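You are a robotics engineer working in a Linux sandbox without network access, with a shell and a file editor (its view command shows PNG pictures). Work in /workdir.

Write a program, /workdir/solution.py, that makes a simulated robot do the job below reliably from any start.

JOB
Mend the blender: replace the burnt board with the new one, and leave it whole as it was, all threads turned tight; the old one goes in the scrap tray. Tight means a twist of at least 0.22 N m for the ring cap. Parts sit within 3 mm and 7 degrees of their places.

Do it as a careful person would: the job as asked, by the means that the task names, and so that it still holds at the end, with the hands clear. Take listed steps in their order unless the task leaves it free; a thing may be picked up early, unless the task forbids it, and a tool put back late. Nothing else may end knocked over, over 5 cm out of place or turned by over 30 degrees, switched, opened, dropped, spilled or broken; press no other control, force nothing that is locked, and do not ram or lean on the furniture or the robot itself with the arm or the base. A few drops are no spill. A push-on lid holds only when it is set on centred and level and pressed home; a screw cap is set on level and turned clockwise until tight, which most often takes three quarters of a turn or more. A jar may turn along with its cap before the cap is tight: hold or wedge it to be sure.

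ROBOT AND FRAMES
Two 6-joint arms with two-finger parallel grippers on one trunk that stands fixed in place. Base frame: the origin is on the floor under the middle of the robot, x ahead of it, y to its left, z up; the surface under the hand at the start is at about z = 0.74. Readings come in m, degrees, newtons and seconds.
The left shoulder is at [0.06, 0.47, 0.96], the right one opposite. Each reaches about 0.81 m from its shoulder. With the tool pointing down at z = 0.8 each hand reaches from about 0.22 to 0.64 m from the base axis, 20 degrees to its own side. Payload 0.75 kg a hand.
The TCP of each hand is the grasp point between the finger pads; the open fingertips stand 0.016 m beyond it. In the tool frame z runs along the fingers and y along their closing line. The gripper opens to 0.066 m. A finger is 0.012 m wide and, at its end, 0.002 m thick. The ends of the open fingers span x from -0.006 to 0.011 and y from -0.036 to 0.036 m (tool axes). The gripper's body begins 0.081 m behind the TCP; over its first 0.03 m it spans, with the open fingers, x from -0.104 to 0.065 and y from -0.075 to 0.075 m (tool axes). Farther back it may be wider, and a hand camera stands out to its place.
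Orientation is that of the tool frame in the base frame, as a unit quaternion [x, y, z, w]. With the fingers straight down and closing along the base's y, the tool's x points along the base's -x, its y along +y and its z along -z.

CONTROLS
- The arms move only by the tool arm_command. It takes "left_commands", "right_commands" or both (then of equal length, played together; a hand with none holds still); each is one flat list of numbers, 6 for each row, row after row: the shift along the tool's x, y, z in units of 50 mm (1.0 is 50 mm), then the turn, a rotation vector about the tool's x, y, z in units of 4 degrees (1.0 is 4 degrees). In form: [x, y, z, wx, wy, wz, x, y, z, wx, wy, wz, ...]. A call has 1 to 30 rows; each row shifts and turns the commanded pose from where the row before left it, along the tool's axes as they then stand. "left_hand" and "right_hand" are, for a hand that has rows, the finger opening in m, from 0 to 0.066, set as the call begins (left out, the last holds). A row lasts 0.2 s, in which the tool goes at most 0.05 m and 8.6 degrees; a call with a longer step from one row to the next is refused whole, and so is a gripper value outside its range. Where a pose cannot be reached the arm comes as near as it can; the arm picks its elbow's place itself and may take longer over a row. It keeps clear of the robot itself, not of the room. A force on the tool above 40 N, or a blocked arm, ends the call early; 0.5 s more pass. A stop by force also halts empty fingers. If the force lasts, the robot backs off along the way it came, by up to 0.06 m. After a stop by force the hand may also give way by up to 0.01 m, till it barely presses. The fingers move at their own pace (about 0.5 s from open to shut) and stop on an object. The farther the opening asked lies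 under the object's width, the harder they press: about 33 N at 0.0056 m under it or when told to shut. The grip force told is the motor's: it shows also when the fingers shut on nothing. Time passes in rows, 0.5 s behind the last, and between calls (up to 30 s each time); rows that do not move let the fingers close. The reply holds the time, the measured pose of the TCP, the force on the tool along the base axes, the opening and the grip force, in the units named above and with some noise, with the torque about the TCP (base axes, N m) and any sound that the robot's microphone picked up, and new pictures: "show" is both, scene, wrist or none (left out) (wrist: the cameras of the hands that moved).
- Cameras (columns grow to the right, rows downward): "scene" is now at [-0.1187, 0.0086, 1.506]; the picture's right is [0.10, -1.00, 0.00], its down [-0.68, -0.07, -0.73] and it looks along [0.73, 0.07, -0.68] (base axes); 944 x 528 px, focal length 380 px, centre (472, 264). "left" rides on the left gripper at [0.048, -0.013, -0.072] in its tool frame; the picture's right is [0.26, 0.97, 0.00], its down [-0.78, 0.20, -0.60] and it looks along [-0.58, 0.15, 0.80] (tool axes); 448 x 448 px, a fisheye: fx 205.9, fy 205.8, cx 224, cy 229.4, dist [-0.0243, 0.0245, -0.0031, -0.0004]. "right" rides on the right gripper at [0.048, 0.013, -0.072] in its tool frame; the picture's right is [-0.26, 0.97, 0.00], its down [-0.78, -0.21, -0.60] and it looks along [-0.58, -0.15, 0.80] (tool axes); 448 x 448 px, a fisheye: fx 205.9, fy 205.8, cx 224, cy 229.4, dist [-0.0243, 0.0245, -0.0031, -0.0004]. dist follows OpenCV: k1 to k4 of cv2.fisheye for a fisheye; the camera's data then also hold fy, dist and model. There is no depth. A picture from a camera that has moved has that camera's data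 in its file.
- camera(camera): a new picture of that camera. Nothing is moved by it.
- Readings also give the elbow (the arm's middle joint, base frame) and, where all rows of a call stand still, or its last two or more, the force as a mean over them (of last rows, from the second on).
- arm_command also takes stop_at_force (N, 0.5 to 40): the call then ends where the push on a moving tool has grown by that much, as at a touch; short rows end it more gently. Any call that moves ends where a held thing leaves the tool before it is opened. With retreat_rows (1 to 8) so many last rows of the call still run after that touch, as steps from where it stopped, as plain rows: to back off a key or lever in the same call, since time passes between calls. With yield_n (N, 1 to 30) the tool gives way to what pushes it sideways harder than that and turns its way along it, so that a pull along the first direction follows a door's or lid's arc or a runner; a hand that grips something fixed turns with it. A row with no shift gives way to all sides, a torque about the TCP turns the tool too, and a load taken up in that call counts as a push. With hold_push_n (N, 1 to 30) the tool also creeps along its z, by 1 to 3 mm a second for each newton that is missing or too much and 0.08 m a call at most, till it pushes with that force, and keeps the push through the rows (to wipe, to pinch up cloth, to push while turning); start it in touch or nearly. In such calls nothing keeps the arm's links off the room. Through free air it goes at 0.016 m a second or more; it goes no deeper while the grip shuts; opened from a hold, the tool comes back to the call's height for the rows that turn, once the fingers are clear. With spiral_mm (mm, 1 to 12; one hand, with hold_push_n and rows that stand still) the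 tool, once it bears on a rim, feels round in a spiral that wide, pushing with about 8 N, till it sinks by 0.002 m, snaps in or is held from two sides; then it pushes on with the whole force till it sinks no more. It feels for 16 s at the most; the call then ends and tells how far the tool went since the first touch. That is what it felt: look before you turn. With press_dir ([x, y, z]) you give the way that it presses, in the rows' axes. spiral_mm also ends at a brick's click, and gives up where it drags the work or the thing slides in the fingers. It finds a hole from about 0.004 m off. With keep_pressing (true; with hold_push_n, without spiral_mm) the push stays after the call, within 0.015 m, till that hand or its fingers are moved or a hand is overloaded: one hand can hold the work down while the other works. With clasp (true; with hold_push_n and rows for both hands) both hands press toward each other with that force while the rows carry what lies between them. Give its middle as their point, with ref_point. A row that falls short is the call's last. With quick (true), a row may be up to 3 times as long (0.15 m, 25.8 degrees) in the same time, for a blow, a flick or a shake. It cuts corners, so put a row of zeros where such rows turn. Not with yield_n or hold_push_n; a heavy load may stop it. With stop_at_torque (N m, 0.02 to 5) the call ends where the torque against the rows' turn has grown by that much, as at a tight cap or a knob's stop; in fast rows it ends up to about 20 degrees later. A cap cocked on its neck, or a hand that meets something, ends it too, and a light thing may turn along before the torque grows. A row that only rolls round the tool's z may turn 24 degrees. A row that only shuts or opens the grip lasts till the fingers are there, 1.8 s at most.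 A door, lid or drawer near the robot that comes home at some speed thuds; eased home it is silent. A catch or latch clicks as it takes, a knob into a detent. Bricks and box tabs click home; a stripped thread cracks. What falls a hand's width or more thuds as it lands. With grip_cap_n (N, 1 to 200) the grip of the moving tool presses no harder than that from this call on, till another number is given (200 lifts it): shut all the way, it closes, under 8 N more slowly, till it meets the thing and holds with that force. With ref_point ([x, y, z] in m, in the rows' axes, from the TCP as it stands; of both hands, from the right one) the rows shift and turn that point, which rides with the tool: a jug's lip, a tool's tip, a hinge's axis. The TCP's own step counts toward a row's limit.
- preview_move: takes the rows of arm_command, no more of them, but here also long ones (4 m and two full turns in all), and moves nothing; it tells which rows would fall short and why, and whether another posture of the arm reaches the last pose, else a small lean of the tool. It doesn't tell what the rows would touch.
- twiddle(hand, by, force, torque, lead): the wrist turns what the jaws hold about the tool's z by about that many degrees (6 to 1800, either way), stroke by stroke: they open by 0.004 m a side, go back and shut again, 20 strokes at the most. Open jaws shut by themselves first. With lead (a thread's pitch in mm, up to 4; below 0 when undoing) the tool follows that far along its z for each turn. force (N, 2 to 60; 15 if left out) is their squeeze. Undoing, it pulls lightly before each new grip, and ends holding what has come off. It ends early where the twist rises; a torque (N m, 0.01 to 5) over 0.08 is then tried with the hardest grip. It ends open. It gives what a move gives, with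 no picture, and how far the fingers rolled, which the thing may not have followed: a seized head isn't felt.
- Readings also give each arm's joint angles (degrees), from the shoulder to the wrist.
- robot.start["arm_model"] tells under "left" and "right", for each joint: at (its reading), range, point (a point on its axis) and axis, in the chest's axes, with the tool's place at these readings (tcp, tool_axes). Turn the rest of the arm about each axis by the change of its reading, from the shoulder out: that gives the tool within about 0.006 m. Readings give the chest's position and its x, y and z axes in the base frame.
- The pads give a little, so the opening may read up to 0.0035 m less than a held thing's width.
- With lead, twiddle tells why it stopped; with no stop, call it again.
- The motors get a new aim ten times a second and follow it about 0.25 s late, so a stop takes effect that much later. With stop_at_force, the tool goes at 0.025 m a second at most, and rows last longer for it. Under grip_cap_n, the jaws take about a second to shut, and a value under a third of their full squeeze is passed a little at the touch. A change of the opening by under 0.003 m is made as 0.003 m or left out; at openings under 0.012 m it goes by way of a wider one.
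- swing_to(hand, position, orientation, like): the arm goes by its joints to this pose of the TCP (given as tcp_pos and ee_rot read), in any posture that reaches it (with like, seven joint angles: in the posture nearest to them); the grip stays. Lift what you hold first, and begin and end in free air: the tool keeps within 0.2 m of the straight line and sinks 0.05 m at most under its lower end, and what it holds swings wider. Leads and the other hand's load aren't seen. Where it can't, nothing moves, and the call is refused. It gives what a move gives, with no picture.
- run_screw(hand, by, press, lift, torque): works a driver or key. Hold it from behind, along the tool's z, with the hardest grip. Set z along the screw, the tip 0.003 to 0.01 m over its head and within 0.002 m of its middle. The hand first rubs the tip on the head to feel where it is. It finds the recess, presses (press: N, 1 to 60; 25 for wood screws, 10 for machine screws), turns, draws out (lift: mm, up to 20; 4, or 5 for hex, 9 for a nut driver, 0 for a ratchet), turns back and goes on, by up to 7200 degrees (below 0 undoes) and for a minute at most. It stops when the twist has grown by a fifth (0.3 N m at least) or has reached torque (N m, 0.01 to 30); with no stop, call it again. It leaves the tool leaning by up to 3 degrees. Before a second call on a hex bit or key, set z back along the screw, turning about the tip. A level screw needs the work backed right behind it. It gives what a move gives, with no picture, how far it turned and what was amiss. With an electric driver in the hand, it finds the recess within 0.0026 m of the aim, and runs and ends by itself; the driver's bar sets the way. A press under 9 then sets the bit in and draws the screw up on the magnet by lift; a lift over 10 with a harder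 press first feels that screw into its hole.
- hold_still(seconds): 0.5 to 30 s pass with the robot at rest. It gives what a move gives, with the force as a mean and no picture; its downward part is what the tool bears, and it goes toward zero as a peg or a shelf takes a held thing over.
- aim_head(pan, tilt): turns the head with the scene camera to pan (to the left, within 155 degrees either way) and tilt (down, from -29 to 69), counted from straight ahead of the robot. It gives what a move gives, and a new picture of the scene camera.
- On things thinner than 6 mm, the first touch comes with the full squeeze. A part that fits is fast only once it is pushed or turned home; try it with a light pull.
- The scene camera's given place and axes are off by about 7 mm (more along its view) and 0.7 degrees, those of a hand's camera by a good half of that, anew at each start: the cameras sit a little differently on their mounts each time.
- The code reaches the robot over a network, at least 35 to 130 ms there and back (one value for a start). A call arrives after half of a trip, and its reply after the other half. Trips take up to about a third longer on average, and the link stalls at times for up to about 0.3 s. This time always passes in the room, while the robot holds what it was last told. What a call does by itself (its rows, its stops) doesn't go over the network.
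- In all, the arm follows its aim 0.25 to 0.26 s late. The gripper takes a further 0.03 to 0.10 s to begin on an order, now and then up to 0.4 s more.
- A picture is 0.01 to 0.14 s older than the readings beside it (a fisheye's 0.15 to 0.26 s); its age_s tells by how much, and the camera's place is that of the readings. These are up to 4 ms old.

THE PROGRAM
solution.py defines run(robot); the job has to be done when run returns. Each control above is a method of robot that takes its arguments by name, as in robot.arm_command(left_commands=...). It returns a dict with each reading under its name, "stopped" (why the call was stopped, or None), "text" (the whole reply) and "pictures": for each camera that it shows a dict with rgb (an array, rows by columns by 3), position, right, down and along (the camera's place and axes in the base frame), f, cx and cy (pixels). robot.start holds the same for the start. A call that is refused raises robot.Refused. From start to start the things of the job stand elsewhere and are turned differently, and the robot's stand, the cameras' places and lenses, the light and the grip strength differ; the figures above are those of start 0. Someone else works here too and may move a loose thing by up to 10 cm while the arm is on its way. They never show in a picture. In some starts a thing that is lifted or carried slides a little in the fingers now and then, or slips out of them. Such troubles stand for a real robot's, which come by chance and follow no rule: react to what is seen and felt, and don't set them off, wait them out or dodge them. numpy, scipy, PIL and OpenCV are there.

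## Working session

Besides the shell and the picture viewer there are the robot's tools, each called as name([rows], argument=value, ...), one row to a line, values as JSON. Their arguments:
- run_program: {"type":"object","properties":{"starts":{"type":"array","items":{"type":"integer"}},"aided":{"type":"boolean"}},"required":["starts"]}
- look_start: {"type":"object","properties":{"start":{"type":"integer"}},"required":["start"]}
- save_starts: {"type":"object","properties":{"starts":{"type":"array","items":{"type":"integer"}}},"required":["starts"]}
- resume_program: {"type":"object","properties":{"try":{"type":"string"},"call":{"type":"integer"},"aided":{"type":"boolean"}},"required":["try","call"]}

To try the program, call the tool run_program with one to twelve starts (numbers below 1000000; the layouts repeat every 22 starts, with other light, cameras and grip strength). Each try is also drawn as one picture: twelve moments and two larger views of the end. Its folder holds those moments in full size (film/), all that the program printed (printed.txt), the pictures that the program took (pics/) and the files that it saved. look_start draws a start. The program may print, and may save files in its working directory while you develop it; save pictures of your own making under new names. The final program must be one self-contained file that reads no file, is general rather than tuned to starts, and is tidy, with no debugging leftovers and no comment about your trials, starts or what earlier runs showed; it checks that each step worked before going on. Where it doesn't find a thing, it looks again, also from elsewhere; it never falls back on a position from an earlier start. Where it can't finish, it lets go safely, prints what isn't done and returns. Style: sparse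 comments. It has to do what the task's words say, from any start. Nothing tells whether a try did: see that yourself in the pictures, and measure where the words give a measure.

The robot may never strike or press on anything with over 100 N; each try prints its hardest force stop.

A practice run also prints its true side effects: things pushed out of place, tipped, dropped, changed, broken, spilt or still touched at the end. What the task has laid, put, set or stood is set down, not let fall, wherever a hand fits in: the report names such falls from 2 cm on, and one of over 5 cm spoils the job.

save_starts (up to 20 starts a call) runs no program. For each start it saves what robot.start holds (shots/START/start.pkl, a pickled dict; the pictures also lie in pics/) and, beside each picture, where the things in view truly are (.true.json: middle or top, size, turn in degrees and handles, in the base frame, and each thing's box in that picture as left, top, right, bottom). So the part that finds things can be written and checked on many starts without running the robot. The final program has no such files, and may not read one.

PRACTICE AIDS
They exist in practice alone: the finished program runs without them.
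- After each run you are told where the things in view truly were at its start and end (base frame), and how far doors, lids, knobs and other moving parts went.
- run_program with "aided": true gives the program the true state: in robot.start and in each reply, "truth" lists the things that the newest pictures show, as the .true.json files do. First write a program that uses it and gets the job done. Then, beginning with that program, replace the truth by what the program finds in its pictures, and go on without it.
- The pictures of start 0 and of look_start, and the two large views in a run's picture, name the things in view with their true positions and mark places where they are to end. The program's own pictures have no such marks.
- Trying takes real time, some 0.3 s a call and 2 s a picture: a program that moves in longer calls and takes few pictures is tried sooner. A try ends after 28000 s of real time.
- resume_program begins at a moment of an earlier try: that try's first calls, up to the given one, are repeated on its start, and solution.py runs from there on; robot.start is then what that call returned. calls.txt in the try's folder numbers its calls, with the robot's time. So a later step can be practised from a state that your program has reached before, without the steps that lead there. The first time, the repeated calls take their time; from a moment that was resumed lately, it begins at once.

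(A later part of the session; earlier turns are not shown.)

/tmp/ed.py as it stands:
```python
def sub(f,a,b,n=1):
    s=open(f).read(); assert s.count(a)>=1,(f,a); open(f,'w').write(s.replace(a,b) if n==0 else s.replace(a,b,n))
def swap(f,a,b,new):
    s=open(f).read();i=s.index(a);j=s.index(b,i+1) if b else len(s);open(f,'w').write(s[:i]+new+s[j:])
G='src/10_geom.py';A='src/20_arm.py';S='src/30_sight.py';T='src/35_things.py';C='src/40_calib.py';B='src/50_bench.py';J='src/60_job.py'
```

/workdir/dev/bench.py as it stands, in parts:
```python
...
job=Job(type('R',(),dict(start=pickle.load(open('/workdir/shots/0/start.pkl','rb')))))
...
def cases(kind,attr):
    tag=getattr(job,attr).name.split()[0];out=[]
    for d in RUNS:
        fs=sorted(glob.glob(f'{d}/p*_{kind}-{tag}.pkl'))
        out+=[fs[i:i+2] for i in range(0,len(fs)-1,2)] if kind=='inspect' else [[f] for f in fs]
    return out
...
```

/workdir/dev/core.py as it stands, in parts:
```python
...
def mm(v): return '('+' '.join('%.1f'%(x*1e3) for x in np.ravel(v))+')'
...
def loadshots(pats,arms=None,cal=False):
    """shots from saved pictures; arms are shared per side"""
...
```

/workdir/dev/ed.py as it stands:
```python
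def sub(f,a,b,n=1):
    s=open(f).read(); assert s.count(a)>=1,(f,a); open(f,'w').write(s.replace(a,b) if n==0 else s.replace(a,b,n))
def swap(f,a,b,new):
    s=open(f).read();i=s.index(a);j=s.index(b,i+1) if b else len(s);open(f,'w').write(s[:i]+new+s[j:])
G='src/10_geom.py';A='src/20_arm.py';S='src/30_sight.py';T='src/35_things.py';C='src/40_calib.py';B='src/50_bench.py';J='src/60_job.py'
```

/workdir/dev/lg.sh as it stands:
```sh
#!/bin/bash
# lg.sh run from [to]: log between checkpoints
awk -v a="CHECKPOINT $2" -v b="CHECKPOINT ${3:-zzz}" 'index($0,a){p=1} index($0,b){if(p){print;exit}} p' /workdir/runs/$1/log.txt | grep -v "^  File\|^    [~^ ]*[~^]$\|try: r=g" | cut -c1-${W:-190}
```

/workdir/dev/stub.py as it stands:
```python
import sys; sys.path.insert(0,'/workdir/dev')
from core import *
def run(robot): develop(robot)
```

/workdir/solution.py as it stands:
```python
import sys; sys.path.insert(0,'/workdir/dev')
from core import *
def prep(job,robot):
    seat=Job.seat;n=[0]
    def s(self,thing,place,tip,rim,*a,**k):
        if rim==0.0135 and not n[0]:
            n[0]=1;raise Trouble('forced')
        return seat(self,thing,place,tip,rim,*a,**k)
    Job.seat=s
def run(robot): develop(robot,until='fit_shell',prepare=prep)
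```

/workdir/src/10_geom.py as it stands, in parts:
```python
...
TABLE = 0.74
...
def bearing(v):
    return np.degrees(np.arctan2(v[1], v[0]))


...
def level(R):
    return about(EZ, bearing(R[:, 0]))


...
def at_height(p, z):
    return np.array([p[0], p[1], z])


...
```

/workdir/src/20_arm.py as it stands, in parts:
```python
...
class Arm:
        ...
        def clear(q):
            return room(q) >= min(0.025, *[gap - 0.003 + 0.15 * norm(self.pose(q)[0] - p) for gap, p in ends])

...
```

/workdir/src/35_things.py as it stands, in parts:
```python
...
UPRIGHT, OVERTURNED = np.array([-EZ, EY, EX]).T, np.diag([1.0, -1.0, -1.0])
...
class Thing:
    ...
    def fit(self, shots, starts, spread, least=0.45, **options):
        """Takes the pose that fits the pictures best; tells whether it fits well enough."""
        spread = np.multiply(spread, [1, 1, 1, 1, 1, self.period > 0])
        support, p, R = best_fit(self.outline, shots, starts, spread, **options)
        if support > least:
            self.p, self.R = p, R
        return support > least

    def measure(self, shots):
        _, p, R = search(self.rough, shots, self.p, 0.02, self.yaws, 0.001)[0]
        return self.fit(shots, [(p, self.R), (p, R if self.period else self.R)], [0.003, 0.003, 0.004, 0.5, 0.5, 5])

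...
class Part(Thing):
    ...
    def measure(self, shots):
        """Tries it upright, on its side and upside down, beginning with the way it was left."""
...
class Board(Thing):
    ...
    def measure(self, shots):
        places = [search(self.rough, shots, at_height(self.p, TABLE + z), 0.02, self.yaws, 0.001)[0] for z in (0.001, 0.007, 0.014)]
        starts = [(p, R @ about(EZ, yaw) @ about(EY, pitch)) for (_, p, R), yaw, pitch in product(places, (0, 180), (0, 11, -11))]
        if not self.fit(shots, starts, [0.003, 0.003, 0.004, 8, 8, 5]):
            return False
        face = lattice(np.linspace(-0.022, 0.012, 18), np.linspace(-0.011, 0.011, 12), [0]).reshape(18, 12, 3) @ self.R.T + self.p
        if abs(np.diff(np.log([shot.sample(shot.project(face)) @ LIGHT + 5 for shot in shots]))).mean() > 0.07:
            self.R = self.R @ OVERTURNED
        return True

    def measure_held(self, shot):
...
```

```bash
cd /workdir && W=190 dev/lg.sh 076_start119 fit_board fit_shell | grep -v "refine\|^ *line\|^ *pic\|search\|^find" | sed -n 18,120p
```

```text
  lower (530.2 269.9 802.3)
  lower -> (-0.6)
  grip -> l (0,) 0.0288 29.6N
take -> None new board (523.9 269.9 772.5)[yaw 179.3 z [-89.9   0.1  -0.1]] TRUE [0.533, 0.27, 0.771] yaw 90.0 tilt 0 z [0.745, 0.797]
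check_hold new board grasp (-19.2 -0.2 0.6)
check_hold ->  new board (523.7 270.9 810.6)[yaw 179.2 z [-88.3  -0.    1.7]] TRUE [0.532, 0.271, 0.808] yaw 89.0 tilt 0 z [0.782, 0.834] grasp (-18.0 0.0 1.7)
travel -> l (411.2 67.5 960.3) err (-1.3 0.3 -9.2) q [  51.   34.   61.   -6.   79. -123.]
check_hold new board grasp (-18.0 0.0 1.7)
check_hold ->  new board (455.5 68.9 919.1)[yaw 2.4 z [-87.6  -0.1   2.4]] TRUE [0.456, 0.069, 0.917] yaw -88.0 tilt 2 z [0.891, 0.943] grasp (-21.2 0.2 1.6)
glance open body (465.8 69.9 872.6)[yaw 2.7 z [ 0.2 -0.1 89.8]] TRUE [0.47, 0.07, 0.854] yaw -87.0 tilt 0 z [0.746, 0.963]
glance -> None open body (466.0 69.6 872.3)[yaw 2.9 z [ 0.3 -0.  89.7]] TRUE [0.47, 0.07, 0.854] yaw -87.0 tilt 0 z [0.746, 0.963]
Traceback (most recent call last):
core.Trouble: forced

grip -> r (0.066,) 0.0657 0.0N
put new board grasp (-21.2 0.2 1.6)
  travel -> l (374.3 396.0 817.7) err (4.0 1.8 5.2) q [ -14.   28.  120.   52.   68. -148.]
  check_hold new board grasp (-21.2 0.2 1.6)
  check_hold ->  new board (374.4 371.6 804.0)[yaw -99.8 z [-31.1  -1.2 -58.9]] TRUE [0.378, 0.369, 0.806] yaw -10.0 tilt 60 z [0.789, 0.824] grasp (-21.7 0.4 2.2)
  lower (374.3 396.8 772.4)
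  lower -> (-15.0)
  let_go new board grasp (-21.7 0.4 2.2)
    grip -> l (0.0448,) 0.0450 0.2N
  let_go -> None new board (370.0 370.0 753.8)[yaw -100.0 z [-30.   0. -60.]] TRUE [0.374, 0.367, 0.745] yaw -10.0 tilt 90 z [0.74, 0.75]
put -> None new board (370.0 370.0 753.8)[yaw -100.0 z [-30.   0. -60.]] TRUE [0.374, 0.367, 0.745] yaw -10.0 tilt 90 z [0.74, 0.75]
  inspect board block (523.9 269.9 758.5)[yaw -0.6 z [ 0.1 -0.1 89.8]] TRUE [0.529, 0.27, 0.748] yaw -91.0 tilt 0 z [0.74, 0.757]
    travel -> l (506.0 281.9 825.3) err (4.1 -2.0 12.4) q [ 23.  26.  99.   1.  37. 131.]
    grip -> l (0.066,) 0.0660 0.0N
    travel -> l (525.8 265.3 828.5) err (1.9 0.6 9.7) q [ 24.  38.  76.  -0.  63. -42.]
  inspect -> True board block (523.8 270.1 757.4)[yaw -0.5 z [ 0.2 -0.1 89.8]] TRUE [0.529, 0.27, 0.748] yaw -91.0 tilt 0 z [0.74, 0.757]
  inspect new board (370.0 370.0 753.8)[yaw -100.0 z [-30.   0. -60.]] TRUE [0.374, 0.367, 0.745] yaw -10.0 tilt 90 z [0.74, 0.75]
    travel -> l (363.7 390.6 820.6) err (3.5 -1.1 6.2) q [  7.   6. 135.  25.  30.  55.]
    grip -> l (0.066,) 0.0660 0.0N
    travel -> l (367.3 365.8 823.8) err (4.8 -0.3 6.8) q [  19.   10.  125.   -0.   41. -102.]
  inspect -> True new board (370.3 367.1 739.9)[yaw -101.1 z [  3.2  -0.7 -86.8]] TRUE [0.374, 0.367, 0.745] yaw -10.0 tilt 90 z [0.74, 0.75]
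take new board (370.3 367.1 739.9)[yaw -101.1 z [  3.2  -0.7 -86.8]] TRUE [0.374, 0.367, 0.745] yaw -10.0 tilt 90 z [0.74, 0.75]
  travel -> l (373.8 367.3 794.9) err (4.2 -1.9 6.6) q [ 16.  15. 126.   5.  35.   3.]
  grip -> l (0.066,) 0.0660 0.0N
  glance new board (370.3 367.1 739.9)[yaw -101.1 z [  3.2  -0.7 -86.8]] TRUE [0.374, 0.367, 0.745] yaw -10.0 tilt 90 z [0.74, 0.75]
  glance -> None new board (369.8 367.5 740.1)[yaw -100.7 z [  3.2  -0.7 -86.7]] TRUE [0.374, 0.367, 0.745] yaw -10.0 tilt 90 z [0.74, 0.75]
  lower (373.3 367.7 755.1)
  lower -> (3.4)
  grip -> l (0,) 0.0353 29.5N
Traceback (most recent call last):
core.Trouble: the fingers have not got the new board

grip -> l (0.0513,) 0.0512 0.0N
grip -> r (0.066,) 0.0657 0.1N
  inspect board block (523.8 270.1 757.4)[yaw -0.5 z [ 0.2 -0.1 89.8]] TRUE [0.529, 0.27, 0.748] yaw -91.0 tilt 0 z [0.74, 0.757]
    travel -> l (505.9 282.1 824.2) err (3.8 -0.9 9.0) q [ 23.  27.  99.   0.  36. 131.]
    grip -> l (0.066,) 0.0660 0.0N
    travel -> l (525.7 265.5 827.4) err (4.3 0.2 11.9) q [ 24.  38.  76.  -0.  63. -42.]
  inspect -> True board block (523.9 270.2 757.9)[yaw -0.6 z [ 0.3 -0.1 89.7]] TRUE [0.529, 0.27, 0.748] yaw -91.0 tilt 0 z [0.74, 0.757]
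  inspect new board (369.8 367.5 740.1)[yaw -100.7 z [  3.2  -0.7 -86.7]] TRUE [0.374, 0.36, 0.745] yaw -10.0 tilt 90 z [0.74, 0.75]
    travel -> l (363.7 388.2 806.9) err (4.7 0.1 6.3) q [  7.   9. 135.  27.  28.  53.]
    grip -> l (0.066,) 0.0660 0.0N
    travel -> l (365.6 364.9 810.1) err (5.2 -1.2 7.2) q [  19.   12.  126.    0.   38. -128.]
  inspect -> True new board (369.2 359.8 738.8)[yaw -101.3 z [  4.4  -1.7 -85.3]] TRUE [0.374, 0.36, 0.745] yaw -10.0 tilt 90 z [0.74, 0.75]
take new board (369.2 359.8 738.8)[yaw -101.3 z [  4.4  -1.7 -85.3]] TRUE [0.374, 0.36, 0.745] yaw -10.0 tilt 90 z [0.74, 0.75]
  travel -> l (370.3 367.2 791.4) err (0.9 -1.6 3.8) q [ 35.  23. 122. -36.  51. -37.]
  grip -> l (0.048,) 0.0480 0.2N
  glance new board (369.2 359.8 738.8)[yaw -101.3 z [  4.4  -1.7 -85.3]] TRUE [0.374, 0.36, 0.745] yaw -10.0 tilt 90 z [0.74, 0.75]
  glance -> None new board (369.4 360.2 739.0)[yaw -101.0 z [  4.4  -1.6 -85.3]] TRUE [0.374, 0.36, 0.745] yaw -10.0 tilt 90 z [0.74, 0.75]
  lower (370.4 367.6 751.7)
  lower -> (4.5)
Traceback (most recent call last):
core.Trouble: the fingers do not get down beside the new board

grip -> l (0.0644,) 0.0642 0.2N
grip -> r (0.066,) 0.0657 0.0N
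  inspect board block (523.9 270.2 757.9)[yaw -0.6 z [ 0.3 -0.1 89.7]] TRUE [0.529, 0.27, 0.748] yaw -91.0 tilt 0 z [0.74, 0.757]
    travel -> l (505.9 282.1 824.7) err (3.3 -0.8 10.5) q [ 23.  26. 100.  -0.  36. 132.]
    grip -> l (0.066,) 0.0642 0.1N
    travel -> l (525.7 265.5 827.9) err (3.7 0.1 11.6) q [ 24.  38.  76.  -0.  63. -42.]
  inspect -> True board block (523.8 270.2 757.0)[yaw -0.6 z [ 0.4 -0.1 89.6]] TRUE [0.529, 0.27, 0.748] yaw -91.0 tilt 0 z [0.74, 0.757]
  inspect new board (369.4 360.2 739.0)[yaw -101.0 z [  4.4  -1.6 -85.3]] TRUE [0.374, 0.36, 0.745] yaw -10.0 tilt 90 z [0.74, 0.75]
    travel -> l (350.7 370.9 805.8) err (3.1 -1.0 7.0) q [ 19.   5. 141.   0.  16. 131.]
    grip -> l (0.066,) 0.0642 0.0N
    travel -> l (366.5 356.1 809.0) err (4.2 -0.9 6.8) q [  20.   13.  125.   -0.   39. -102.]
  inspect -> True new board (369.7 359.7 737.0)[yaw -102.2 z [ 10.7   1.8 -79.2]] TRUE [0.374, 0.36, 0.745] yaw -10.0 tilt 90 z [0.74, 0.75]
take new board (369.7 359.7 737.0)[yaw -102.2 z [ 10.7   1.8 -79.2]] TRUE [0.374, 0.36, 0.745] yaw -10.0 tilt 90 z [0.74, 0.75]
  travel -> l (374.3 361.5 791.7) err (5.9 -2.0 7.9) q [ 13.  17. 123.  16.  39. -10.]
  grip -> l (0.066,) 0.0642 0.0N
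  glance new board (369.7 359.7 737.0)[yaw -102.2 z [ 10.7   1.8 -79.2]] TRUE [0.374, 0.36, 0.745] yaw -10.0 tilt 90 z [0.74, 0.75]
  glance -> None new board (369.2 359.9 737.4)[yaw -102.0 z [ 10.7   1.7 -79.2]] TRUE [0.374, 0.36, 0.745] yaw -10.0 tilt 90 z [0.74, 0.75]
  lower (373.7 361.8 752.0)
  lower -> (10.7)
Traceback (most recent call last):
```

```bash
cd /workdir && cat > /tmp/e.py <<'EOF'
import sys; sys.path.insert(0,'dev')
from ed import *
sub(T,'''            self.R = self.R @ OVERTURNED
        return True
''','''            # The parts are up, so it lies flat unless it leans on something.
            flat, self.R = (at_height(self.p, TABLE + 0.0008), level(self.R) @ OVERTURNED), self.R @ OVERTURNED
            self.fit(shots, [flat], [0.003, 0.003, 0.0005, 0.2, 0.2, 5])
        return True
''')
EOF
python /tmp/e.py; cat dev/bench.py | head -50
```

```text
# offline benchmark of measure/glance/measure_held: python dev/bench.py kind attr [hi|lo]
import os;os.environ['OMP_NUM_THREADS']=os.environ['OPENBLAS_NUM_THREADS']='1'
import sys;sys.path.insert(0,'dev')
import core
from core import *
from multiprocessing import Pool
cv2.setNumThreads(1)
job=Job(type('R',(),dict(start=pickle.load(open('/workdir/shots/0/start.pkl','rb')))))
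RUNS=[d for d in sorted(glob.glob('runs/*_start*')) if int(d[5:8]) in (64,66) or int(d[5:8])>=74]
_r=refine;sup=[]
def w(*a,**k):
    r=_r(*a,**k);sup.append(r);return r
core.refine=w
def cases(kind,attr):
    tag=getattr(job,attr).name.split()[0];out=[]
    for d in RUNS:
        fs=sorted(glob.glob(f'{d}/p*_{kind}-{tag}.pkl'))
        out+=[fs[i:i+2] for i in range(0,len(fs)-1,2)] if kind=='inspect' else [[f] for f in fs]
    return out
def one(a):
    kind,attr,fs=a;t=getattr(job,attr);shots=loadshots(fs,cal=True);sup.clear()
    t.p,t.R,t.grasp=shots[0].things[t.name];p0=t.p
    if hasattr(t,'outlines'): t.outline=t.outlines[0]
    T=truth(dict(truth=shots[0].truth),t.name)
    there=T is not None and norm((np.array(T['centre'])-t.p)[:2])<.025 and T['foot_top_z'][0]-.02<t.p[2]<T['foot_top_z'][1]+.015
    there=there or kind=='checkhold'
    try:
        if kind=='inspect': ok=t.measure(shots)
        elif kind=='checkhold':
            t.arm=shots[0].arm;t.centre();t.follow();p0=t.p;ok=t.measure_held(shots[0]);t.arm=None
        else: job.glance(shots[0],t);ok=True
    except Trouble: ok=False
    s,p,R=max(sup,key=lambda x:x[0])
    return dict(f=fs,name=fs[0][5:8]+'/'+fs[0].split('start')[1].split('/')[0]+':'+fs[0].split('/p')[1][:3],s=s,ok=ok,there=there,p=p,R=R,p0=p0,T=T,outline=t.outline if not callable(t.outline) else None)
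def bench(kind,attr,n=6):
    with Pool(os.cpu_count()) as P: rs=P.map(one,[(kind,attr,c) for c in cases(kind,attr)])
    for hi in (0,1):
        for there in (1,0):
            v=sorted([r for r in rs if (r['p0'][2]>.86)==hi and r['there']==there],key=lambda r:r['s']*(1 if there else -1))
            if v: print('%s %s %s %s n=%d ok=%d med %.2f |'%(kind,attr,'hi' if hi else 'lo','there' if there else 'ABSENT',len(v),sum(r['ok'] for r in v),np.median([r['s'] for r in v])),' '.join('%.2f:%s'%(r['s'],r['name']) for r in v[:n]))
    return rs
def show(rs,attr,cols=4,px=330):
    ims=[]
    for r in rs:
        for sh in loadshots(r['f'],cal=True):
            o=r['outline'] if r['outline'] is not None else getattr(job,attr).outline((sh.camera()[0]-r['p'])@r['R'])
            ims.append(over(sh,o,r['p'],r['R'],110,px,'%s %.2f'%(r['name'],r['s'])))
    ims+=[ims[0]*0]*(-len(ims)%cols)
    cv2.imwrite('/tmp/a.png',np.vstack([np.hstack(ims[i:i+cols]) for i in range(0,len(ims),cols)]))
if __name__=='__main__':
```

```bash
cd /workdir && cat > /tmp/t3.py <<'EOF'
import sys;sys.path.insert(0,'/workdir/dev')
from bench import *
def f(fs):
    t=job.burnt if 'burnt' in fs[0] else job.board;shots=loadshots(fs,cal=True);sup.clear();t.p,t.R,t.grasp=shots[0].things[t.name]
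    ok=t.measure(shots);a=max(sup[:18],key=lambda x:x[0]);b=sup[-1]
    return '%s ok%d n%d free %.2f z%.1f tilt %.1f | flat %.2f z%.1f d%s dyaw %.1f'%(fs[0][5:18]+fs[0].split('/p')[1][:3],ok,len(sup),a[0],a[1][2]*1e3,np.degrees(np.arccos(abs(a[2][2,2]))),b[0],b[1][2]*1e3,mm((b[1]-a[1])[:2]),bearing(b[2][:,0])-bearing(a[2][:,0]))
cs=[c for c in cases('inspect','burnt') if '/075_' in c[0]][::2]+[c for c in cases('inspect','board') if '/076_' in c[0]]
with Pool(2) as P: print('\n'.join(P.map(f,cs)))
EOF
python /tmp/t3.py
```

```text
075_start111/057 ok1 n19 free 0.96 z741.8 tilt 1.1 | flat 0.97 z741.1 d(0.0 -0.2) dyaw 0.1
075_start111/063 ok1 n19 free 0.88 z741.7 tilt 2.7 | flat 0.85 z741.6 d(0.2 0.1) dyaw 0.3
075_start113/059 ok1 n19 free 0.94 z741.0 tilt 2.6 | flat 0.93 z740.7 d(0.0 -0.0) dyaw 0.0
075_start117/058 ok1 n19 free 0.92 z739.4 tilt 0.9 | flat 0.88 z740.4 d(-0.2 -0.0) dyaw 0.1
075_start117/064 ok1 n19 free 0.90 z744.2 tilt 0.7 | flat 0.78 z742.2 d(0.2 0.4) dyaw -0.2
075_start119/059 ok1 n19 free 0.96 z740.5 tilt 3.1 | flat 0.94 z740.5 d(0.1 0.1) dyaw -0.1
075_start121/061 ok1 n19 free 0.89 z741.3 tilt 2.2 | flat 0.88 z740.9 d(0.0 -0.2) dyaw 0.1
075_start121/067 ok1 n19 free 0.85 z741.4 tilt 2.7 | flat 0.84 z741.1 d(0.0 0.1) dyaw -0.0
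075_start122/055 ok1 n19 free 0.92 z736.8 tilt 1.2 | flat 0.67 z739.4 d(0.2 -0.2) dyaw -0.1
075_start123/060 ok1 n19 free 0.83 z742.8 tilt 2.0 | flat 0.88 z741.1 d(0.3 -0.1) dyaw -0.0
075_start123/066 ok1 n19 free 0.69 z741.0 tilt 5.6 | flat 0.67 z741.1 d(0.2 -0.0) dyaw -1.2
075_start124/059 ok1 n19 free 0.90 z740.5 tilt 1.0 | flat 0.90 z740.7 d(0.0 0.0) dyaw -0.1
075_start126/053 ok1 n19 free 0.69 z740.6 tilt 1.8 | flat 0.67 z740.8 d(-0.0 0.0) dyaw 0.1
075_start126/059 ok1 n19 free 0.76 z742.0 tilt 1.4 | flat 0.75 z740.9 d(-0.2 -0.1) dyaw 0.0
075_start126/065 ok1 n19 free 0.88 z741.6 tilt 1.5 | flat 0.85 z740.9 d(-0.2 -0.1) dyaw 0.2
075_start126/071 ok1 n19 free 0.72 z740.6 tilt 1.9 | flat 0.69 z740.7 d(-0.1 0.0) dyaw 0.1
075_start126/077 ok1 n19 free 0.64 z742.0 tilt 2.8 | flat 0.63 z740.9 d(0.0 0.1) dyaw 0.0
075_start127/059 ok1 n19 free 0.87 z739.9 tilt 0.5 | flat 0.84 z740.6 d(0.1 -0.2) dyaw -0.1
075_start128/059 ok1 n19 free 0.76 z740.0 tilt 2.2 | flat 0.74 z740.6 d(-0.0 0.1) dyaw -0.0
075_start128/065 ok1 n19 free 0.66 z742.5 tilt 3.0 | flat 0.62 z741.4 d(0.2 0.1) dyaw -0.5
075_start45/p059 ok1 n19 free 0.93 z740.5 tilt 2.6 | flat 0.92 z740.6 d(0.0 0.0) dyaw 0.1
076_start119/010 ok1 n19 free 0.73 z739.9 tilt 3.2 | flat 0.74 z740.8 d(-0.2 0.1) dyaw 0.7
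076_start119/015 ok1 n19 free 0.82 z738.8 tilt 4.7 | flat 0.77 z740.6 d(0.0 0.1) dyaw -0.1
076_start119/020 ok1 n19 free 0.74 z737.0 tilt 10.8 | flat 0.72 z740.9 d(-0.5 0.6) dyaw 1.5
076_start119/025 ok1 n19 free 0.74 z740.9 tilt 1.8 | flat 0.74 z741.0 d(-0.1 -0.0) dyaw 0.3
076_start119/029 ok1 n19 free 0.76 z741.3 tilt 0.6 | flat 0.78 z740.9 d(-0.0 -0.0) dyaw 0.1
```

```bash
cd /workdir && sed -i 's/\[0.003, 0.003, 0.0005, 0.2, 0.2, 5\]/[0.003, 0.003, 0.002, 0.2, 0.2, 5]/' src/35_things.py && python /tmp/t3.py | grep "122/\|117/\|076_"; cp dev/stub.py solution.py
```

```text
075_start117/058 ok1 n19 free 0.92 z739.4 tilt 0.9 | flat 0.91 z739.5 d(0.0 -0.1) dyaw 0.1
075_start117/064 ok1 n19 free 0.90 z744.2 tilt 0.7 | flat 0.90 z744.1 d(0.0 0.0) dyaw 0.0
075_start122/055 ok1 n19 free 0.92 z736.8 tilt 1.2 | flat 0.91 z737.1 d(0.0 -0.0) dyaw -0.1
076_start119/010 ok1 n19 free 0.73 z739.9 tilt 3.2 | flat 0.74 z740.9 d(-0.2 0.1) dyaw 0.7
076_start119/015 ok1 n19 free 0.82 z738.8 tilt 4.7 | flat 0.78 z740.3 d(0.0 0.0) dyaw -0.1
076_start119/020 ok1 n19 free 0.74 z737.0 tilt 10.8 | flat 0.72 z741.0 d(-0.4 0.6) dyaw 1.5
076_start119/025 ok1 n19 free 0.74 z740.9 tilt 1.8 | flat 0.75 z741.5 d(-0.1 0.1) dyaw 0.4
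076_start119/029 ok1 n19 free 0.76 z741.3 tilt 0.6 | flat 0.78 z741.1 d(-0.0 0.0) dyaw 0.1
```

run_program(starts=[141,143,148,132,134,135,136,140,142,146,149,151], aided=true)

```text
start 141: the program ran to its end; ended at 1969 s after 1012 calls; force stops 0; side effects: none; picture: runs/077_start141/film.png
truly, at the start (base frame, m): new board middle [0.51, 0.174, 0.744], turned -121.0 degrees; handle shell middle [0.47, 0.07, 0.903], turned -90.0 degrees; ring cap middle [0.47, 0.07, 0.947], turned -90.0 degrees; top knob middle [0.47, 0.07, 0.96], turned -90.0 degrees; scrap tray top [0.51, -0.23, 0.744], turned -90.0 degrees; blender body middle [0.47, 0.07, 0.854], turned -90.0 degrees; scrap tray middle [0.51, -0.23, 0.757], turned -90.0 degrees
truly, at the end (base frame, m): handle shell middle [0.47, 0.07, 0.903], turned -91.0 degrees; ring cap middle [0.47, 0.07, 0.947], turned 61.0 degrees; top knob middle [0.47, 0.07, 0.96], turned -89.0 degrees; burnt board middle [0.514, -0.228, 0.749], turned 118.0 degrees; scrap tray top [0.51, -0.23, 0.744], turned -90.0 degrees
DONE 1968.7 1012 100

start 143: the program ran to its end; ended at 2412 s after 1253 calls; force stops 0; side effects: none; picture: runs/077_start143/film.png
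truly, at the start (base frame, m): new board middle [0.391, 0.204, 0.744], turned 148.0 degrees; handle shell middle [0.47, 0.17, 0.903], turned -90.0 degrees; ring cap middle [0.47, 0.17, 0.947], turned -90.0 degrees; top knob middle [0.47, 0.17, 0.96], turned -90.0 degrees; scrap tray top [0.51, -0.13, 0.744], turned -90.0 degrees; blender body middle [0.47, 0.17, 0.854], turned -90.0 degrees; board block middle [0.53, 0.37, 0.748], turned -90.0 degrees
truly, at the end (base frame, m): handle shell middle [0.47, 0.17, 0.903], turned -91.0 degrees; ring cap middle [0.47, 0.17, 0.947], turned 57.0 degrees; top knob middle [0.47, 0.17, 0.96], turned -91.0 degrees; burnt board middle [0.512, -0.129, 0.749], turned -159.0 degrees; scrap tray top [0.51, -0.13, 0.744], turned -90.0 degrees; board block middle [0.529, 0.37, 0.748], turned -91.0 degrees
DONE 2412.2 1253 114

start 148: the program ran to its end; ended at 1293 s after 591 calls; force stops 0; side effects: none; picture: runs/077_start148/film.png
truly, at the start (base frame, m): new board middle [0.612, 0.379, 0.744], turned -126.0 degrees; handle shell middle [0.42, 0.17, 0.903], turned -90.0 degrees; ring cap middle [0.42, 0.17, 0.947], turned -90.0 degrees; top knob middle [0.42, 0.17, 0.96], turned -90.0 degrees; scrap tray top [0.46, -0.13, 0.744], turned -90.0 degrees; blender body middle [0.42, 0.17, 0.854], turned -90.0 degrees; board block middle [0.48, 0.37, 0.748], turned -90.0 degrees; scrap tray middle [0.46, -0.13, 0.757], turned -90.0 degrees; leaflet middle [0.654, -0.005, 0.873], turned -88.0 degrees
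truly, at the end (base frame, m): new board middle [0.485, 0.369, 0.771], turned 89.0 degrees; handle shell middle [0.521, 0.587, 0.777], turned -38.0 degrees; ring cap middle [0.399, 0.645, 0.746], turned 149.0 degrees; top knob middle [0.43, 0.556, 0.746], turned -37.0 degrees; burnt board middle [0.235, 0.055, 0.745], turned 31.0 degrees; scrap tray top [0.46, -0.13, 0.744], turned -90.0 degrees; blender body middle [0.42, 0.17, 0.854], turned -87.0 degrees; scrap tray middle [0.46, -0.13, 0.757], turned -90.0 degrees; board block middle [0.48, 0.37, 0.748], turned -91.0 degrees; leaflet middle [0.654, -0.005, 0.873], turned -88.0 degrees
scrap_burnt: the burnt board is not where it was
scrap_burnt: neither hand can get at the burnt board
scrap_burnt: neither hand can get at the burnt board
scrap_burnt: neither hand can get at the burnt board
scrap_burnt: neither hand can get at the burnt board
FAILED in scrap_burnt Trouble('given up')

start 132: the program ran to its end; ended at 2079 s after 1041 calls; force stops 0; side effects: none; picture: runs/077_start132/film.png
truly, at the start (base frame, m): new board middle [0.519, -0.025, 0.744], turned 36.0 degrees; handle shell middle [0.42, 0.07, 0.903], turned -90.0 degrees; ring cap middle [0.42, 0.07, 0.947], turned -90.0 degrees; top knob middle [0.42, 0.07, 0.96], turned -90.0 degrees; scrap tray top [0.46, -0.23, 0.744], turned -90.0 degrees; blender body middle [0.42, 0.07, 0.854], turned -90.0 degrees; board block middle [0.48, 0.27, 0.748], turned -90.0 degrees; scrap tray middle [0.46, -0.23, 0.757], turned -90.0 degrees
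truly, at the end (base frame, m): handle shell middle [0.42, 0.071, 0.903], turned -89.0 degrees; ring cap middle [0.42, 0.07, 0.947], turned 50.0 degrees; top knob middle [0.42, 0.07, 0.96], turned -90.0 degrees; burnt board middle [0.463, -0.228, 0.749], turned 120.0 degrees; scrap tray top [0.461, -0.23, 0.744], turned -90.0 degrees
DONE 2079.0 1041 103

start 134: the program ran to its end; ended at 2008 s after 1011 calls; force stops 0; side effects: none; picture: runs/077_start134/film.png
truly, at the start (base frame, m): new board middle [0.625, 0.343, 0.744], turned 22.0 degrees; handle shell middle [0.47, 0.17, 0.903], turned -90.0 degrees; ring cap middle [0.47, 0.17, 0.947], turned -90.0 degrees; top knob middle [0.47, 0.17, 0.96], turned -90.0 degrees; scrap tray top [0.51, -0.13, 0.744], turned -90.0 degrees; blender body middle [0.47, 0.17, 0.854], turned -90.0 degrees
truly, at the end (base frame, m): handle shell middle [0.47, 0.169, 0.903], turned -89.0 degrees; ring cap middle [0.47, 0.17, 0.947], turned 70.0 degrees; top knob middle [0.47, 0.17, 0.96], turned -90.0 degrees; burnt board middle [0.517, -0.129, 0.749], turned -174.0 degrees; scrap tray top [0.51, -0.13, 0.744], turned -90.0 degrees; board block middle [0.529, 0.371, 0.748], turned -91.0 degrees
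DONE 2007.7 1011 100

start 135: the program ran to its end; ended at 2025 s after 1028 calls; force stops 0; side effects: none; picture: runs/077_start135/film.png
truly, at the start (base frame, m): new board middle [0.637, 0.375, 0.744], turned 8.0 degrees; handle shell middle [0.52, 0.17, 0.903], turned -90.0 degrees; ring cap middle [0.52, 0.17, 0.947], turned -90.0 degrees; top knob middle [0.52, 0.17, 0.96], turned -90.0 degrees; scrap tray top [0.56, -0.13, 0.744], turned -90.0 degrees; blender body middle [0.52, 0.17, 0.854], turned -90.0 degrees; board block middle [0.58, 0.37, 0.748], turned -90.0 degrees
truly, at the end (base frame, m): handle shell middle [0.52, 0.171, 0.903], turned -97.0 degrees; ring cap middle [0.52, 0.17, 0.947], turned 53.0 degrees; top knob middle [0.52, 0.17, 0.96], turned -90.0 degrees; burnt board middle [0.562, -0.127, 0.749], turned -116.0 degrees; scrap tray top [0.56, -0.13, 0.744], turned -90.0 degrees; board block middle [0.579, 0.37, 0.748], turned -91.0 degrees
DONE 2025.4 1028 101

start 136: the program ran to its end; ended at 1994 s after 1019 calls; force stops 0; side effects: none; picture: runs/077_start136/film.png
truly, at the start (base frame, m): new board middle [0.637, 0.351, 0.75], turned -114.0 degrees; handle shell middle [0.52, 0.17, 0.903], turned -90.0 degrees; ring cap middle [0.52, 0.17, 0.947], turned -90.0 degrees; top knob middle [0.52, 0.17, 0.96], turned -90.0 degrees; scrap tray top [0.56, -0.13, 0.744], turned -90.0 degrees; blender body middle [0.52, 0.17, 0.854], turned -90.0 degrees
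truly, at the end (base frame, m): handle shell middle [0.52, 0.17, 0.903], turned -97.0 degrees; ring cap middle [0.52, 0.17, 0.947], turned 69.0 degrees; top knob middle [0.52, 0.17, 0.96], turned -91.0 degrees; burnt board middle [0.561, -0.13, 0.749], turned -116.0 degrees; scrap tray top [0.56, -0.13, 0.744], turned -90.0 degrees
DONE 1994.1 1019 99

start 140: the program ran to its end; ended at 1893 s after 978 calls; force stops 0; side effects: none; picture: runs/077_start140/film.png
truly, at the start (base frame, m): new board middle [0.441, 0.385, 0.744], turned 62.0 degrees; handle shell middle [0.52, 0.17, 0.903], turned -90.0 degrees; ring cap middle [0.52, 0.17, 0.947], turned -90.0 degrees; top knob middle [0.52, 0.17, 0.96], turned -90.0 degrees; scrap tray top [0.56, -0.13, 0.744], turned -90.0 degrees; blender body middle [0.52, 0.17, 0.854], turned -90.0 degrees
truly, at the end (base frame, m): handle shell middle [0.52, 0.17, 0.903], turned -93.0 degrees; ring cap middle [0.52, 0.17, 0.947], turned 57.0 degrees; top knob middle [0.52, 0.17, 0.96], turned -90.0 degrees; burnt board middle [0.563, -0.128, 0.749], turned -115.0 degrees; scrap tray top [0.56, -0.13, 0.744], turned -90.0 degrees
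DONE 1893.2 978 96

start 142: the program ran to its end; ended at 2024 s after 1035 calls; force stops 0; side effects: none; picture: runs/077_start142/film.png
truly, at the start (base frame, m): new board middle [0.354, 0.262, 0.744], turned -95.0 degrees; handle shell middle [0.47, 0.17, 0.903], turned -90.0 degrees; ring cap middle [0.47, 0.17, 0.947], turned -90.0 degrees; top knob middle [0.47, 0.17, 0.96], turned -90.0 degrees; scrap tray top [0.51, -0.13, 0.744], turned -90.0 degrees; blender body middle [0.47, 0.17, 0.854], turned -90.0 degrees; board block middle [0.53, 0.37, 0.748], turned -90.0 degrees
truly, at the end (base frame, m): handle shell middle [0.47, 0.17, 0.903], turned -90.0 degrees; ring cap middle [0.47, 0.17, 0.947], turned 70.0 degrees; top knob middle [0.47, 0.17, 0.96], turned -92.0 degrees; burnt board middle [0.521, -0.082, 0.749], turned 174.0 degrees; scrap tray top [0.51, -0.13, 0.744], turned -90.0 degrees; board block middle [0.528, 0.37, 0.748], turned -91.0 degrees
scrap_burnt: the burnt board has left the fingers
DONE 2024.2 1035 104

start 146: the program ran to its end; ended at 1997 s after 1026 calls; force stops 0; side effects: none; picture: runs/077_start146/film.png
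truly, at the start (base frame, m): new board middle [0.604, 0.15, 0.744], turned -30.0 degrees; handle shell middle [0.47, 0.12, 0.903], turned -90.0 degrees; ring cap middle [0.47, 0.12, 0.947], turned -90.0 degrees; top knob middle [0.47, 0.12, 0.96], turned -90.0 degrees; scrap tray top [0.51, -0.18, 0.744], turned -90.0 degrees; blender body middle [0.47, 0.12, 0.854], turned -90.0 degrees; scrap tray middle [0.51, -0.18, 0.757], turned -90.0 degrees; board block middle [0.53, 0.32, 0.748], turned -90.0 degrees
truly, at the end (base frame, m): handle shell middle [0.47, 0.119, 0.903], turned -90.0 degrees; ring cap middle [0.47, 0.12, 0.947], turned 51.0 degrees; top knob middle [0.47, 0.12, 0.96], turned -90.0 degrees; burnt board middle [0.512, -0.18, 0.749], turned 125.0 degrees; scrap tray top [0.511, -0.18, 0.744], turned -90.0 degrees; board block middle [0.53, 0.32, 0.748], turned -90.0 degrees
DONE 1996.9 1026 100

start 149: the program ran to its end; ended at 1329 s after 633 calls; force stops 0; side effects: none; picture: runs/077_start149/film.png
truly, at the start (base frame, m): new board middle [0.364, -0.015, 0.744], turned 169.0 degrees; handle shell middle [0.37, 0.12, 0.903], turned -90.0 degrees; ring cap middle [0.37, 0.12, 0.947], turned -90.0 degrees; top knob middle [0.37, 0.12, 0.96], turned -90.0 degrees; scrap tray top [0.41, -0.18, 0.744], turned -90.0 degrees; blender body middle [0.37, 0.12, 0.854], turned -90.0 degrees; board block middle [0.43, 0.32, 0.748], turned -90.0 degrees; scrap tray middle [0.41, -0.18, 0.757], turned -90.0 degrees
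truly, at the end (base frame, m): handle shell middle [0.297, 0.541, 0.777], turned -24.0 degrees; ring cap middle [0.418, 0.599, 0.746], turned 152.0 degrees; top knob middle [0.387, 0.511, 0.746], turned -36.0 degrees; burnt board middle [0.188, 0.094, 0.745], turned -108.0 degrees; scrap tray top [0.41, -0.18, 0.744], turned -90.0 degrees; blender body middle [0.37, 0.12, 0.854], turned -87.0 degrees; scrap tray middle [0.41, -0.18, 0.757], turned -90.0 degrees
scrap_burnt: the burnt board is not where it was
scrap_burnt: neither hand can get at the burnt board
scrap_burnt: neither hand can get at the burnt board
scrap_burnt: neither hand can get at the burnt board
scrap_burnt: neither hand can get at the burnt board
FAILED in scrap_burnt Trouble('given up')

start 151: the program ran to its end; ended at 2053 s after 1041 calls; force stops 0; side effects: none; picture: runs/077_start151/film.png
truly, at the start (base frame, m): new board middle [0.471, 0.189, 0.744], turned 127.0 degrees; handle shell middle [0.47, 0.07, 0.903], turned -90.0 degrees; ring cap middle [0.47, 0.07, 0.947], turned -90.0 degrees; top knob middle [0.47, 0.07, 0.96], turned -90.0 degrees; scrap tray top [0.51, -0.23, 0.744], turned -90.0 degrees; blender body middle [0.47, 0.07, 0.854], turned -90.0 degrees; board block middle [0.53, 0.27, 0.748], turned -90.0 degrees
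truly, at the end (base frame, m): handle shell middle [0.47, 0.07, 0.903], turned -91.0 degrees; ring cap middle [0.47, 0.07, 0.947], turned 34.0 degrees; top knob middle [0.47, 0.07, 0.96], turned -92.0 degrees; burnt board middle [0.511, -0.229, 0.749], turned 178.0 degrees; scrap tray top [0.51, -0.23, 0.744], turned -90.0 degrees
scrap_burnt: the burnt board is not where it was
DONE 2053.4 1041 104
```

```bash
cd /workdir && cat dev/m.py; for r in 148 149 151; do grep -n "let_go -> None burnt\|inspect -> .* burnt\|glance burnt" runs/077_start$r/log.txt | cut -c1-170 | head -7; ls runs/077_start$r/*.pkl | grep burnt | sed 's/.*\///' | tr '\n' ' '; echo; done
```

```text
import sys,pickle,glob,cv2,numpy as np
fs=[f for p in sys.argv[2:] for f in sorted(glob.glob(p))]
ims=[]
for f in fs:
    d=pickle.load(open(f,'rb'));im=d['pic']['rgb'][...,::-1].copy()
    im=cv2.resize(im,(448,448));cv2.putText(im,f.split('/')[-1][:26],(3,14),0,.45,(0,255,255));ims.append(im)
n=int(sys.argv[1])
while len(ims)%n: ims.append(ims[0]*0)
cv2.imwrite('/tmp/a.png',np.vstack([np.hstack(ims[i:i+n]) for i in range(0,len(ims),n)]))
562:  let_go -> None burnt board (310.0 70.0 740.8)[yaw -80.0 z [  0.   0. -90.]] TRUE [0.318, 0.072, 0.745] yaw 10.0 tilt 90 z [0.74, 0.75]
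608:  inspect -> True burnt board (311.8 67.5 740.7)[yaw -80.5 z [  0.   0. -90.]] TRUE [0.318, 0.072, 0.745] yaw 10.0 tilt 90 z [0.74, 0.75]
640:  inspect -> True burnt board (313.7 67.7 738.9)[yaw -80.1 z [ -0.   0. -90.]] TRUE [0.318, 0.072, 0.745] yaw 10.0 tilt 90 z [0.74, 0.75]
647:  glance burnt board (313.7 67.7 738.9)[yaw -80.1 z [ -0.   0. -90.]] TRUE [0.235, 0.055, 0.745] yaw 31.0 tilt 90 z [0.74, 0.75]
717:  inspect -> False burnt board (313.7 67.7 738.9)[yaw -80.1 z [ -0.   0. -90.]] TRUE [0.235, 0.055, 0.745] yaw 31.0 tilt 90 z [0.74, 0.75]
747:  inspect -> True burnt board (228.9 50.8 740.6)[yaw -60.1 z [  0.   0. -90.]] TRUE [0.235, 0.055, 0.745] yaw 31.0 tilt 90 z [0.74, 0.75]
810:  inspect -> True burnt board (229.1 50.6 741.1)[yaw -59.8 z [  0.   0. -90.]] TRUE [0.235, 0.055, 0.745] yaw 31.0 tilt 90 z [0.74, 0.75]
ck_remove_burnt.pkl ck_scrap_burnt.pkl p049_left_take-burnt.pkl p050_left_checkhold-burnt.pkl p053_left_inspect-burnt.pkl p054_left_inspect-burnt.pkl p055_right_inspect-burnt.pkl p056_right_inspect-burnt.pkl p057_right_take-burnt.pkl p060_left_inspect-burnt.pkl p061_left_inspect-burnt.pkl p062_left_inspect-burnt.pkl p063_left_inspect-burnt.pkl p066_left_inspect-burnt.pkl p067_left_inspect-burnt.pkl p070_left_inspect-burnt.pkl p071_left_inspect-burnt.pkl p074_left_inspect-burnt.pkl p075_left_inspect-burnt.pkl 
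650:  let_go -> None burnt board (250.0 40.0 740.8)[yaw 160.0 z [  0.   0. -90.]] TRUE [0.228, 0.034, 0.745] yaw -111.0 tilt 90 z [0.74, 0.75]
696:  inspect -> True burnt board (251.2 40.0 741.1)[yaw 160.3 z [ -0.   0. -90.]] TRUE [0.228, 0.034, 0.745] yaw -111.0 tilt 90 z [0.74, 0.75]
728:  inspect -> True burnt board (248.4 43.3 740.1)[yaw 158.9 z [  0.   0. -90.]] TRUE [0.228, 0.034, 0.745] yaw -111.0 tilt 90 z [0.74, 0.75]
735:  glance burnt board (248.4 43.3 740.1)[yaw 158.9 z [  0.   0. -90.]] TRUE [0.188, 0.094, 0.745] yaw -108.0 tilt 90 z [0.74, 0.75]
805:  inspect -> False burnt board (248.4 43.3 740.1)[yaw 158.9 z [  0.   0. -90.]] TRUE [0.188, 0.094, 0.745] yaw -108.0 tilt 90 z [0.74, 0.75]
835:  inspect -> True burnt board (210.9 99.6 739.8)[yaw 162.7 z [ -0.  -0. -90.]] TRUE [0.188, 0.094, 0.745] yaw -108.0 tilt 90 z [0.74, 0.75]
898:  inspect -> True burnt board (211.0 99.8 741.2)[yaw 162.8 z [ -0.  -0. -90.]] TRUE [0.188, 0.094, 0.745] yaw -108.0 tilt 90 z [0.74, 0.75]
ck_remove_burnt.pkl ck_scrap_burnt.pkl p053_left_take-burnt.pkl p054_left_checkhold-burnt.pkl p057_left_inspect-burnt.pkl p058_left_inspect-burnt.pkl p059_right_inspect-burnt.pkl p060_right_inspect-burnt.pkl p061_right_take-burnt.pkl p064_left_inspect-burnt.pkl p065_left_inspect-burnt.pkl p066_left_inspect-burnt.pkl p067_left_inspect-burnt.pkl p070_left_inspect-burnt.pkl p071_left_inspect-burnt.pkl p074_left_inspect-burnt.pkl p075_left_inspect-burnt.pkl p078_left_inspect-burnt.pkl p079_left_inspect-burnt.pkl 
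594:  let_go -> None burnt board (340.0 -20.0 740.8)[yaw -100.0 z [  0.   0. -90.]] TRUE [0.338, -0.022, 0.745] yaw -10.0 tilt 90 z [0.74, 0.75]
640:  inspect -> True burnt board (341.0 -20.7 739.8)[yaw -99.8 z [  0.  -0. -90.]] TRUE [0.338, -0.022, 0.745] yaw -10.0 tilt 90 z [0.74, 0.75]
672:  inspect -> True burnt board (344.6 -24.0 739.6)[yaw -98.0 z [  0.   0. -90.]] TRUE [0.338, -0.022, 0.745] yaw -10.0 tilt 90 z [0.74, 0.75]
679:  glance burnt board (344.6 -24.0 739.6)[yaw -98.0 z [  0.   0. -90.]] TRUE [0.28, -0.048, 0.745] yaw -9.0 tilt 90 z [0.74, 0.75]
749:  inspect -> False burnt board (344.6 -24.0 739.6)[yaw -98.0 z [  0.   0. -90.]] TRUE [0.28, -0.048, 0.745] yaw -9.0 tilt 90 z [0.74, 0.75]
780:  inspect -> True burnt board (287.1 -52.7 739.3)[yaw -97.2 z [  0.   0. -90.]] TRUE [0.28, -0.048, 0.745] yaw -9.0 tilt 90 z [0.74, 0.75]
787:  glance burnt board (287.1 -52.7 739.3)[yaw -97.2 z [  0.   0. -90.]] TRUE [0.28, -0.048, 0.745] yaw -9.0 tilt 90 z [0.74, 0.75]
ck_remove_burnt.pkl ck_scrap_burnt.pkl p050_left_take-burnt.pkl p051_left_checkhold-burnt.pkl p054_left_inspect-burnt.pkl p055_left_inspect-burnt.pkl p056_right_inspect-burnt.pkl p057_right_inspect-burnt.pkl p058_right_take-burnt.pkl p061_left_inspect-burnt.pkl p062_left_inspect-burnt.pkl p063_right_inspect-burnt.pkl p064_right_inspect-burnt.pkl p065_right_take-burnt.pkl p066_right_checkhold-burnt.pkl p067_right_inspect-burnt.pkl p068_right_inspect-burnt.pkl 
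```

View /workdir/runs/077_start149/film.png

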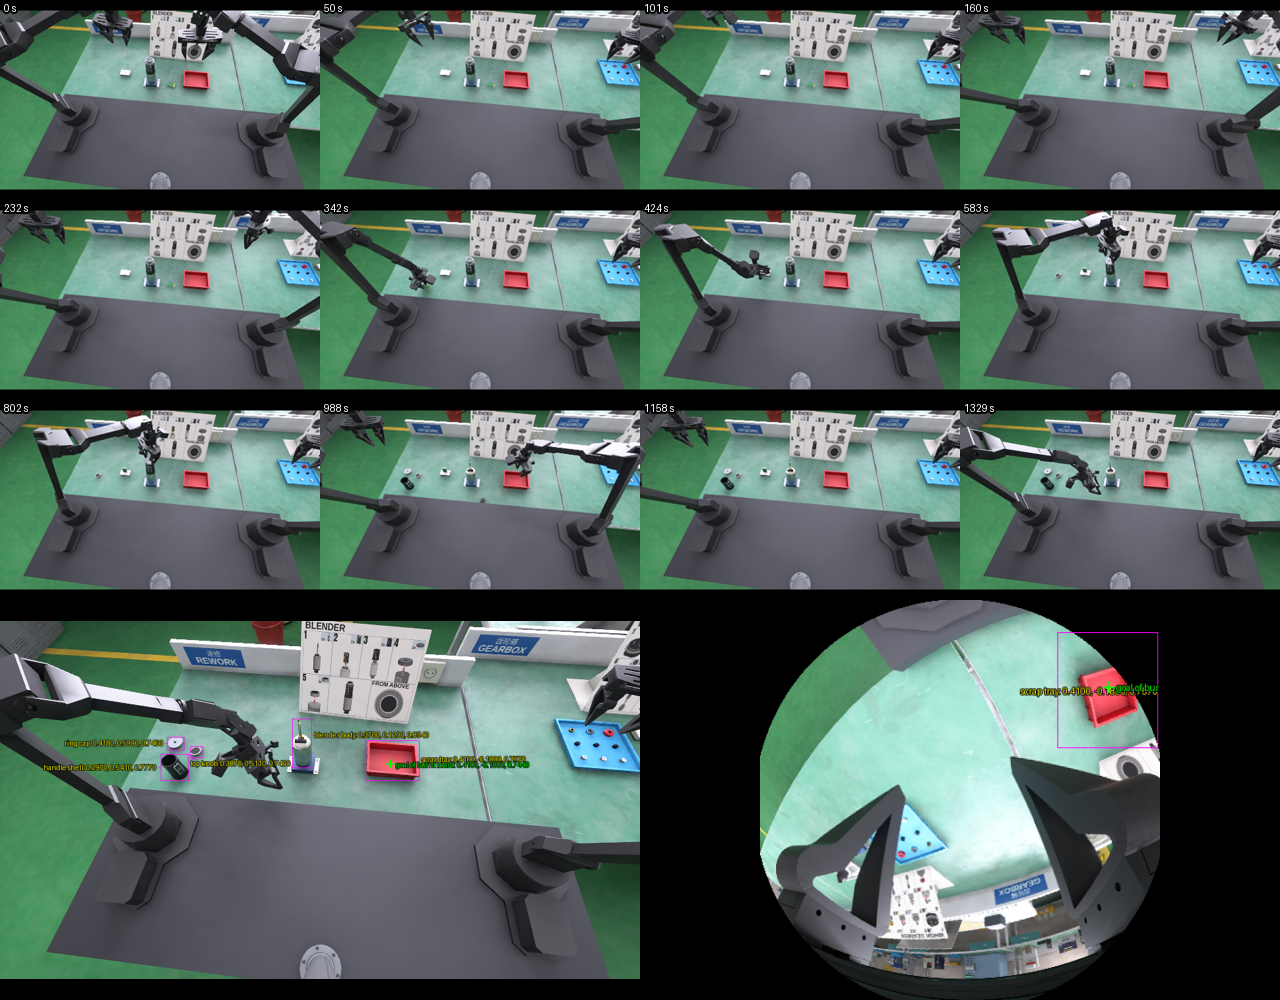

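```bash
cd /workdir && python dev/m.py 3 'runs/077_start149/p06[4-7]_*' 'runs/077_start148/p06[23]_*'; grep -n "calibrate" runs/077_start149/log.txt runs/077_start148/log.txt | cut -c1-150
```

```text
runs/077_start149/log.txt:39:calibrate [ 0.  -0.1 -0.2 -4.  -3.9 -8.1] (0.0 0.0 -3.4) (47.6 -11.8 -74.1) 603
runs/077_start149/log.txt:96:calibrate [ 0.  -0.1  0.1  0.4  2.  -0.8] (0.0 0.0 -1.0) (48.5 15.8 -72.3) 515
runs/077_start148/log.txt:39:calibrate [ 0.   0.3  0.   2.2  0.1 -2.4] (0.0 0.0 2.7) (51.2 -11.0 -69.7) 843
runs/077_start148/log.txt:96:calibrate [ 0.  -0.   0.1 -0.8  2.2  2.7] (0.0 0.0 -0.1) (51.1 16.2 -74.3) 580
```

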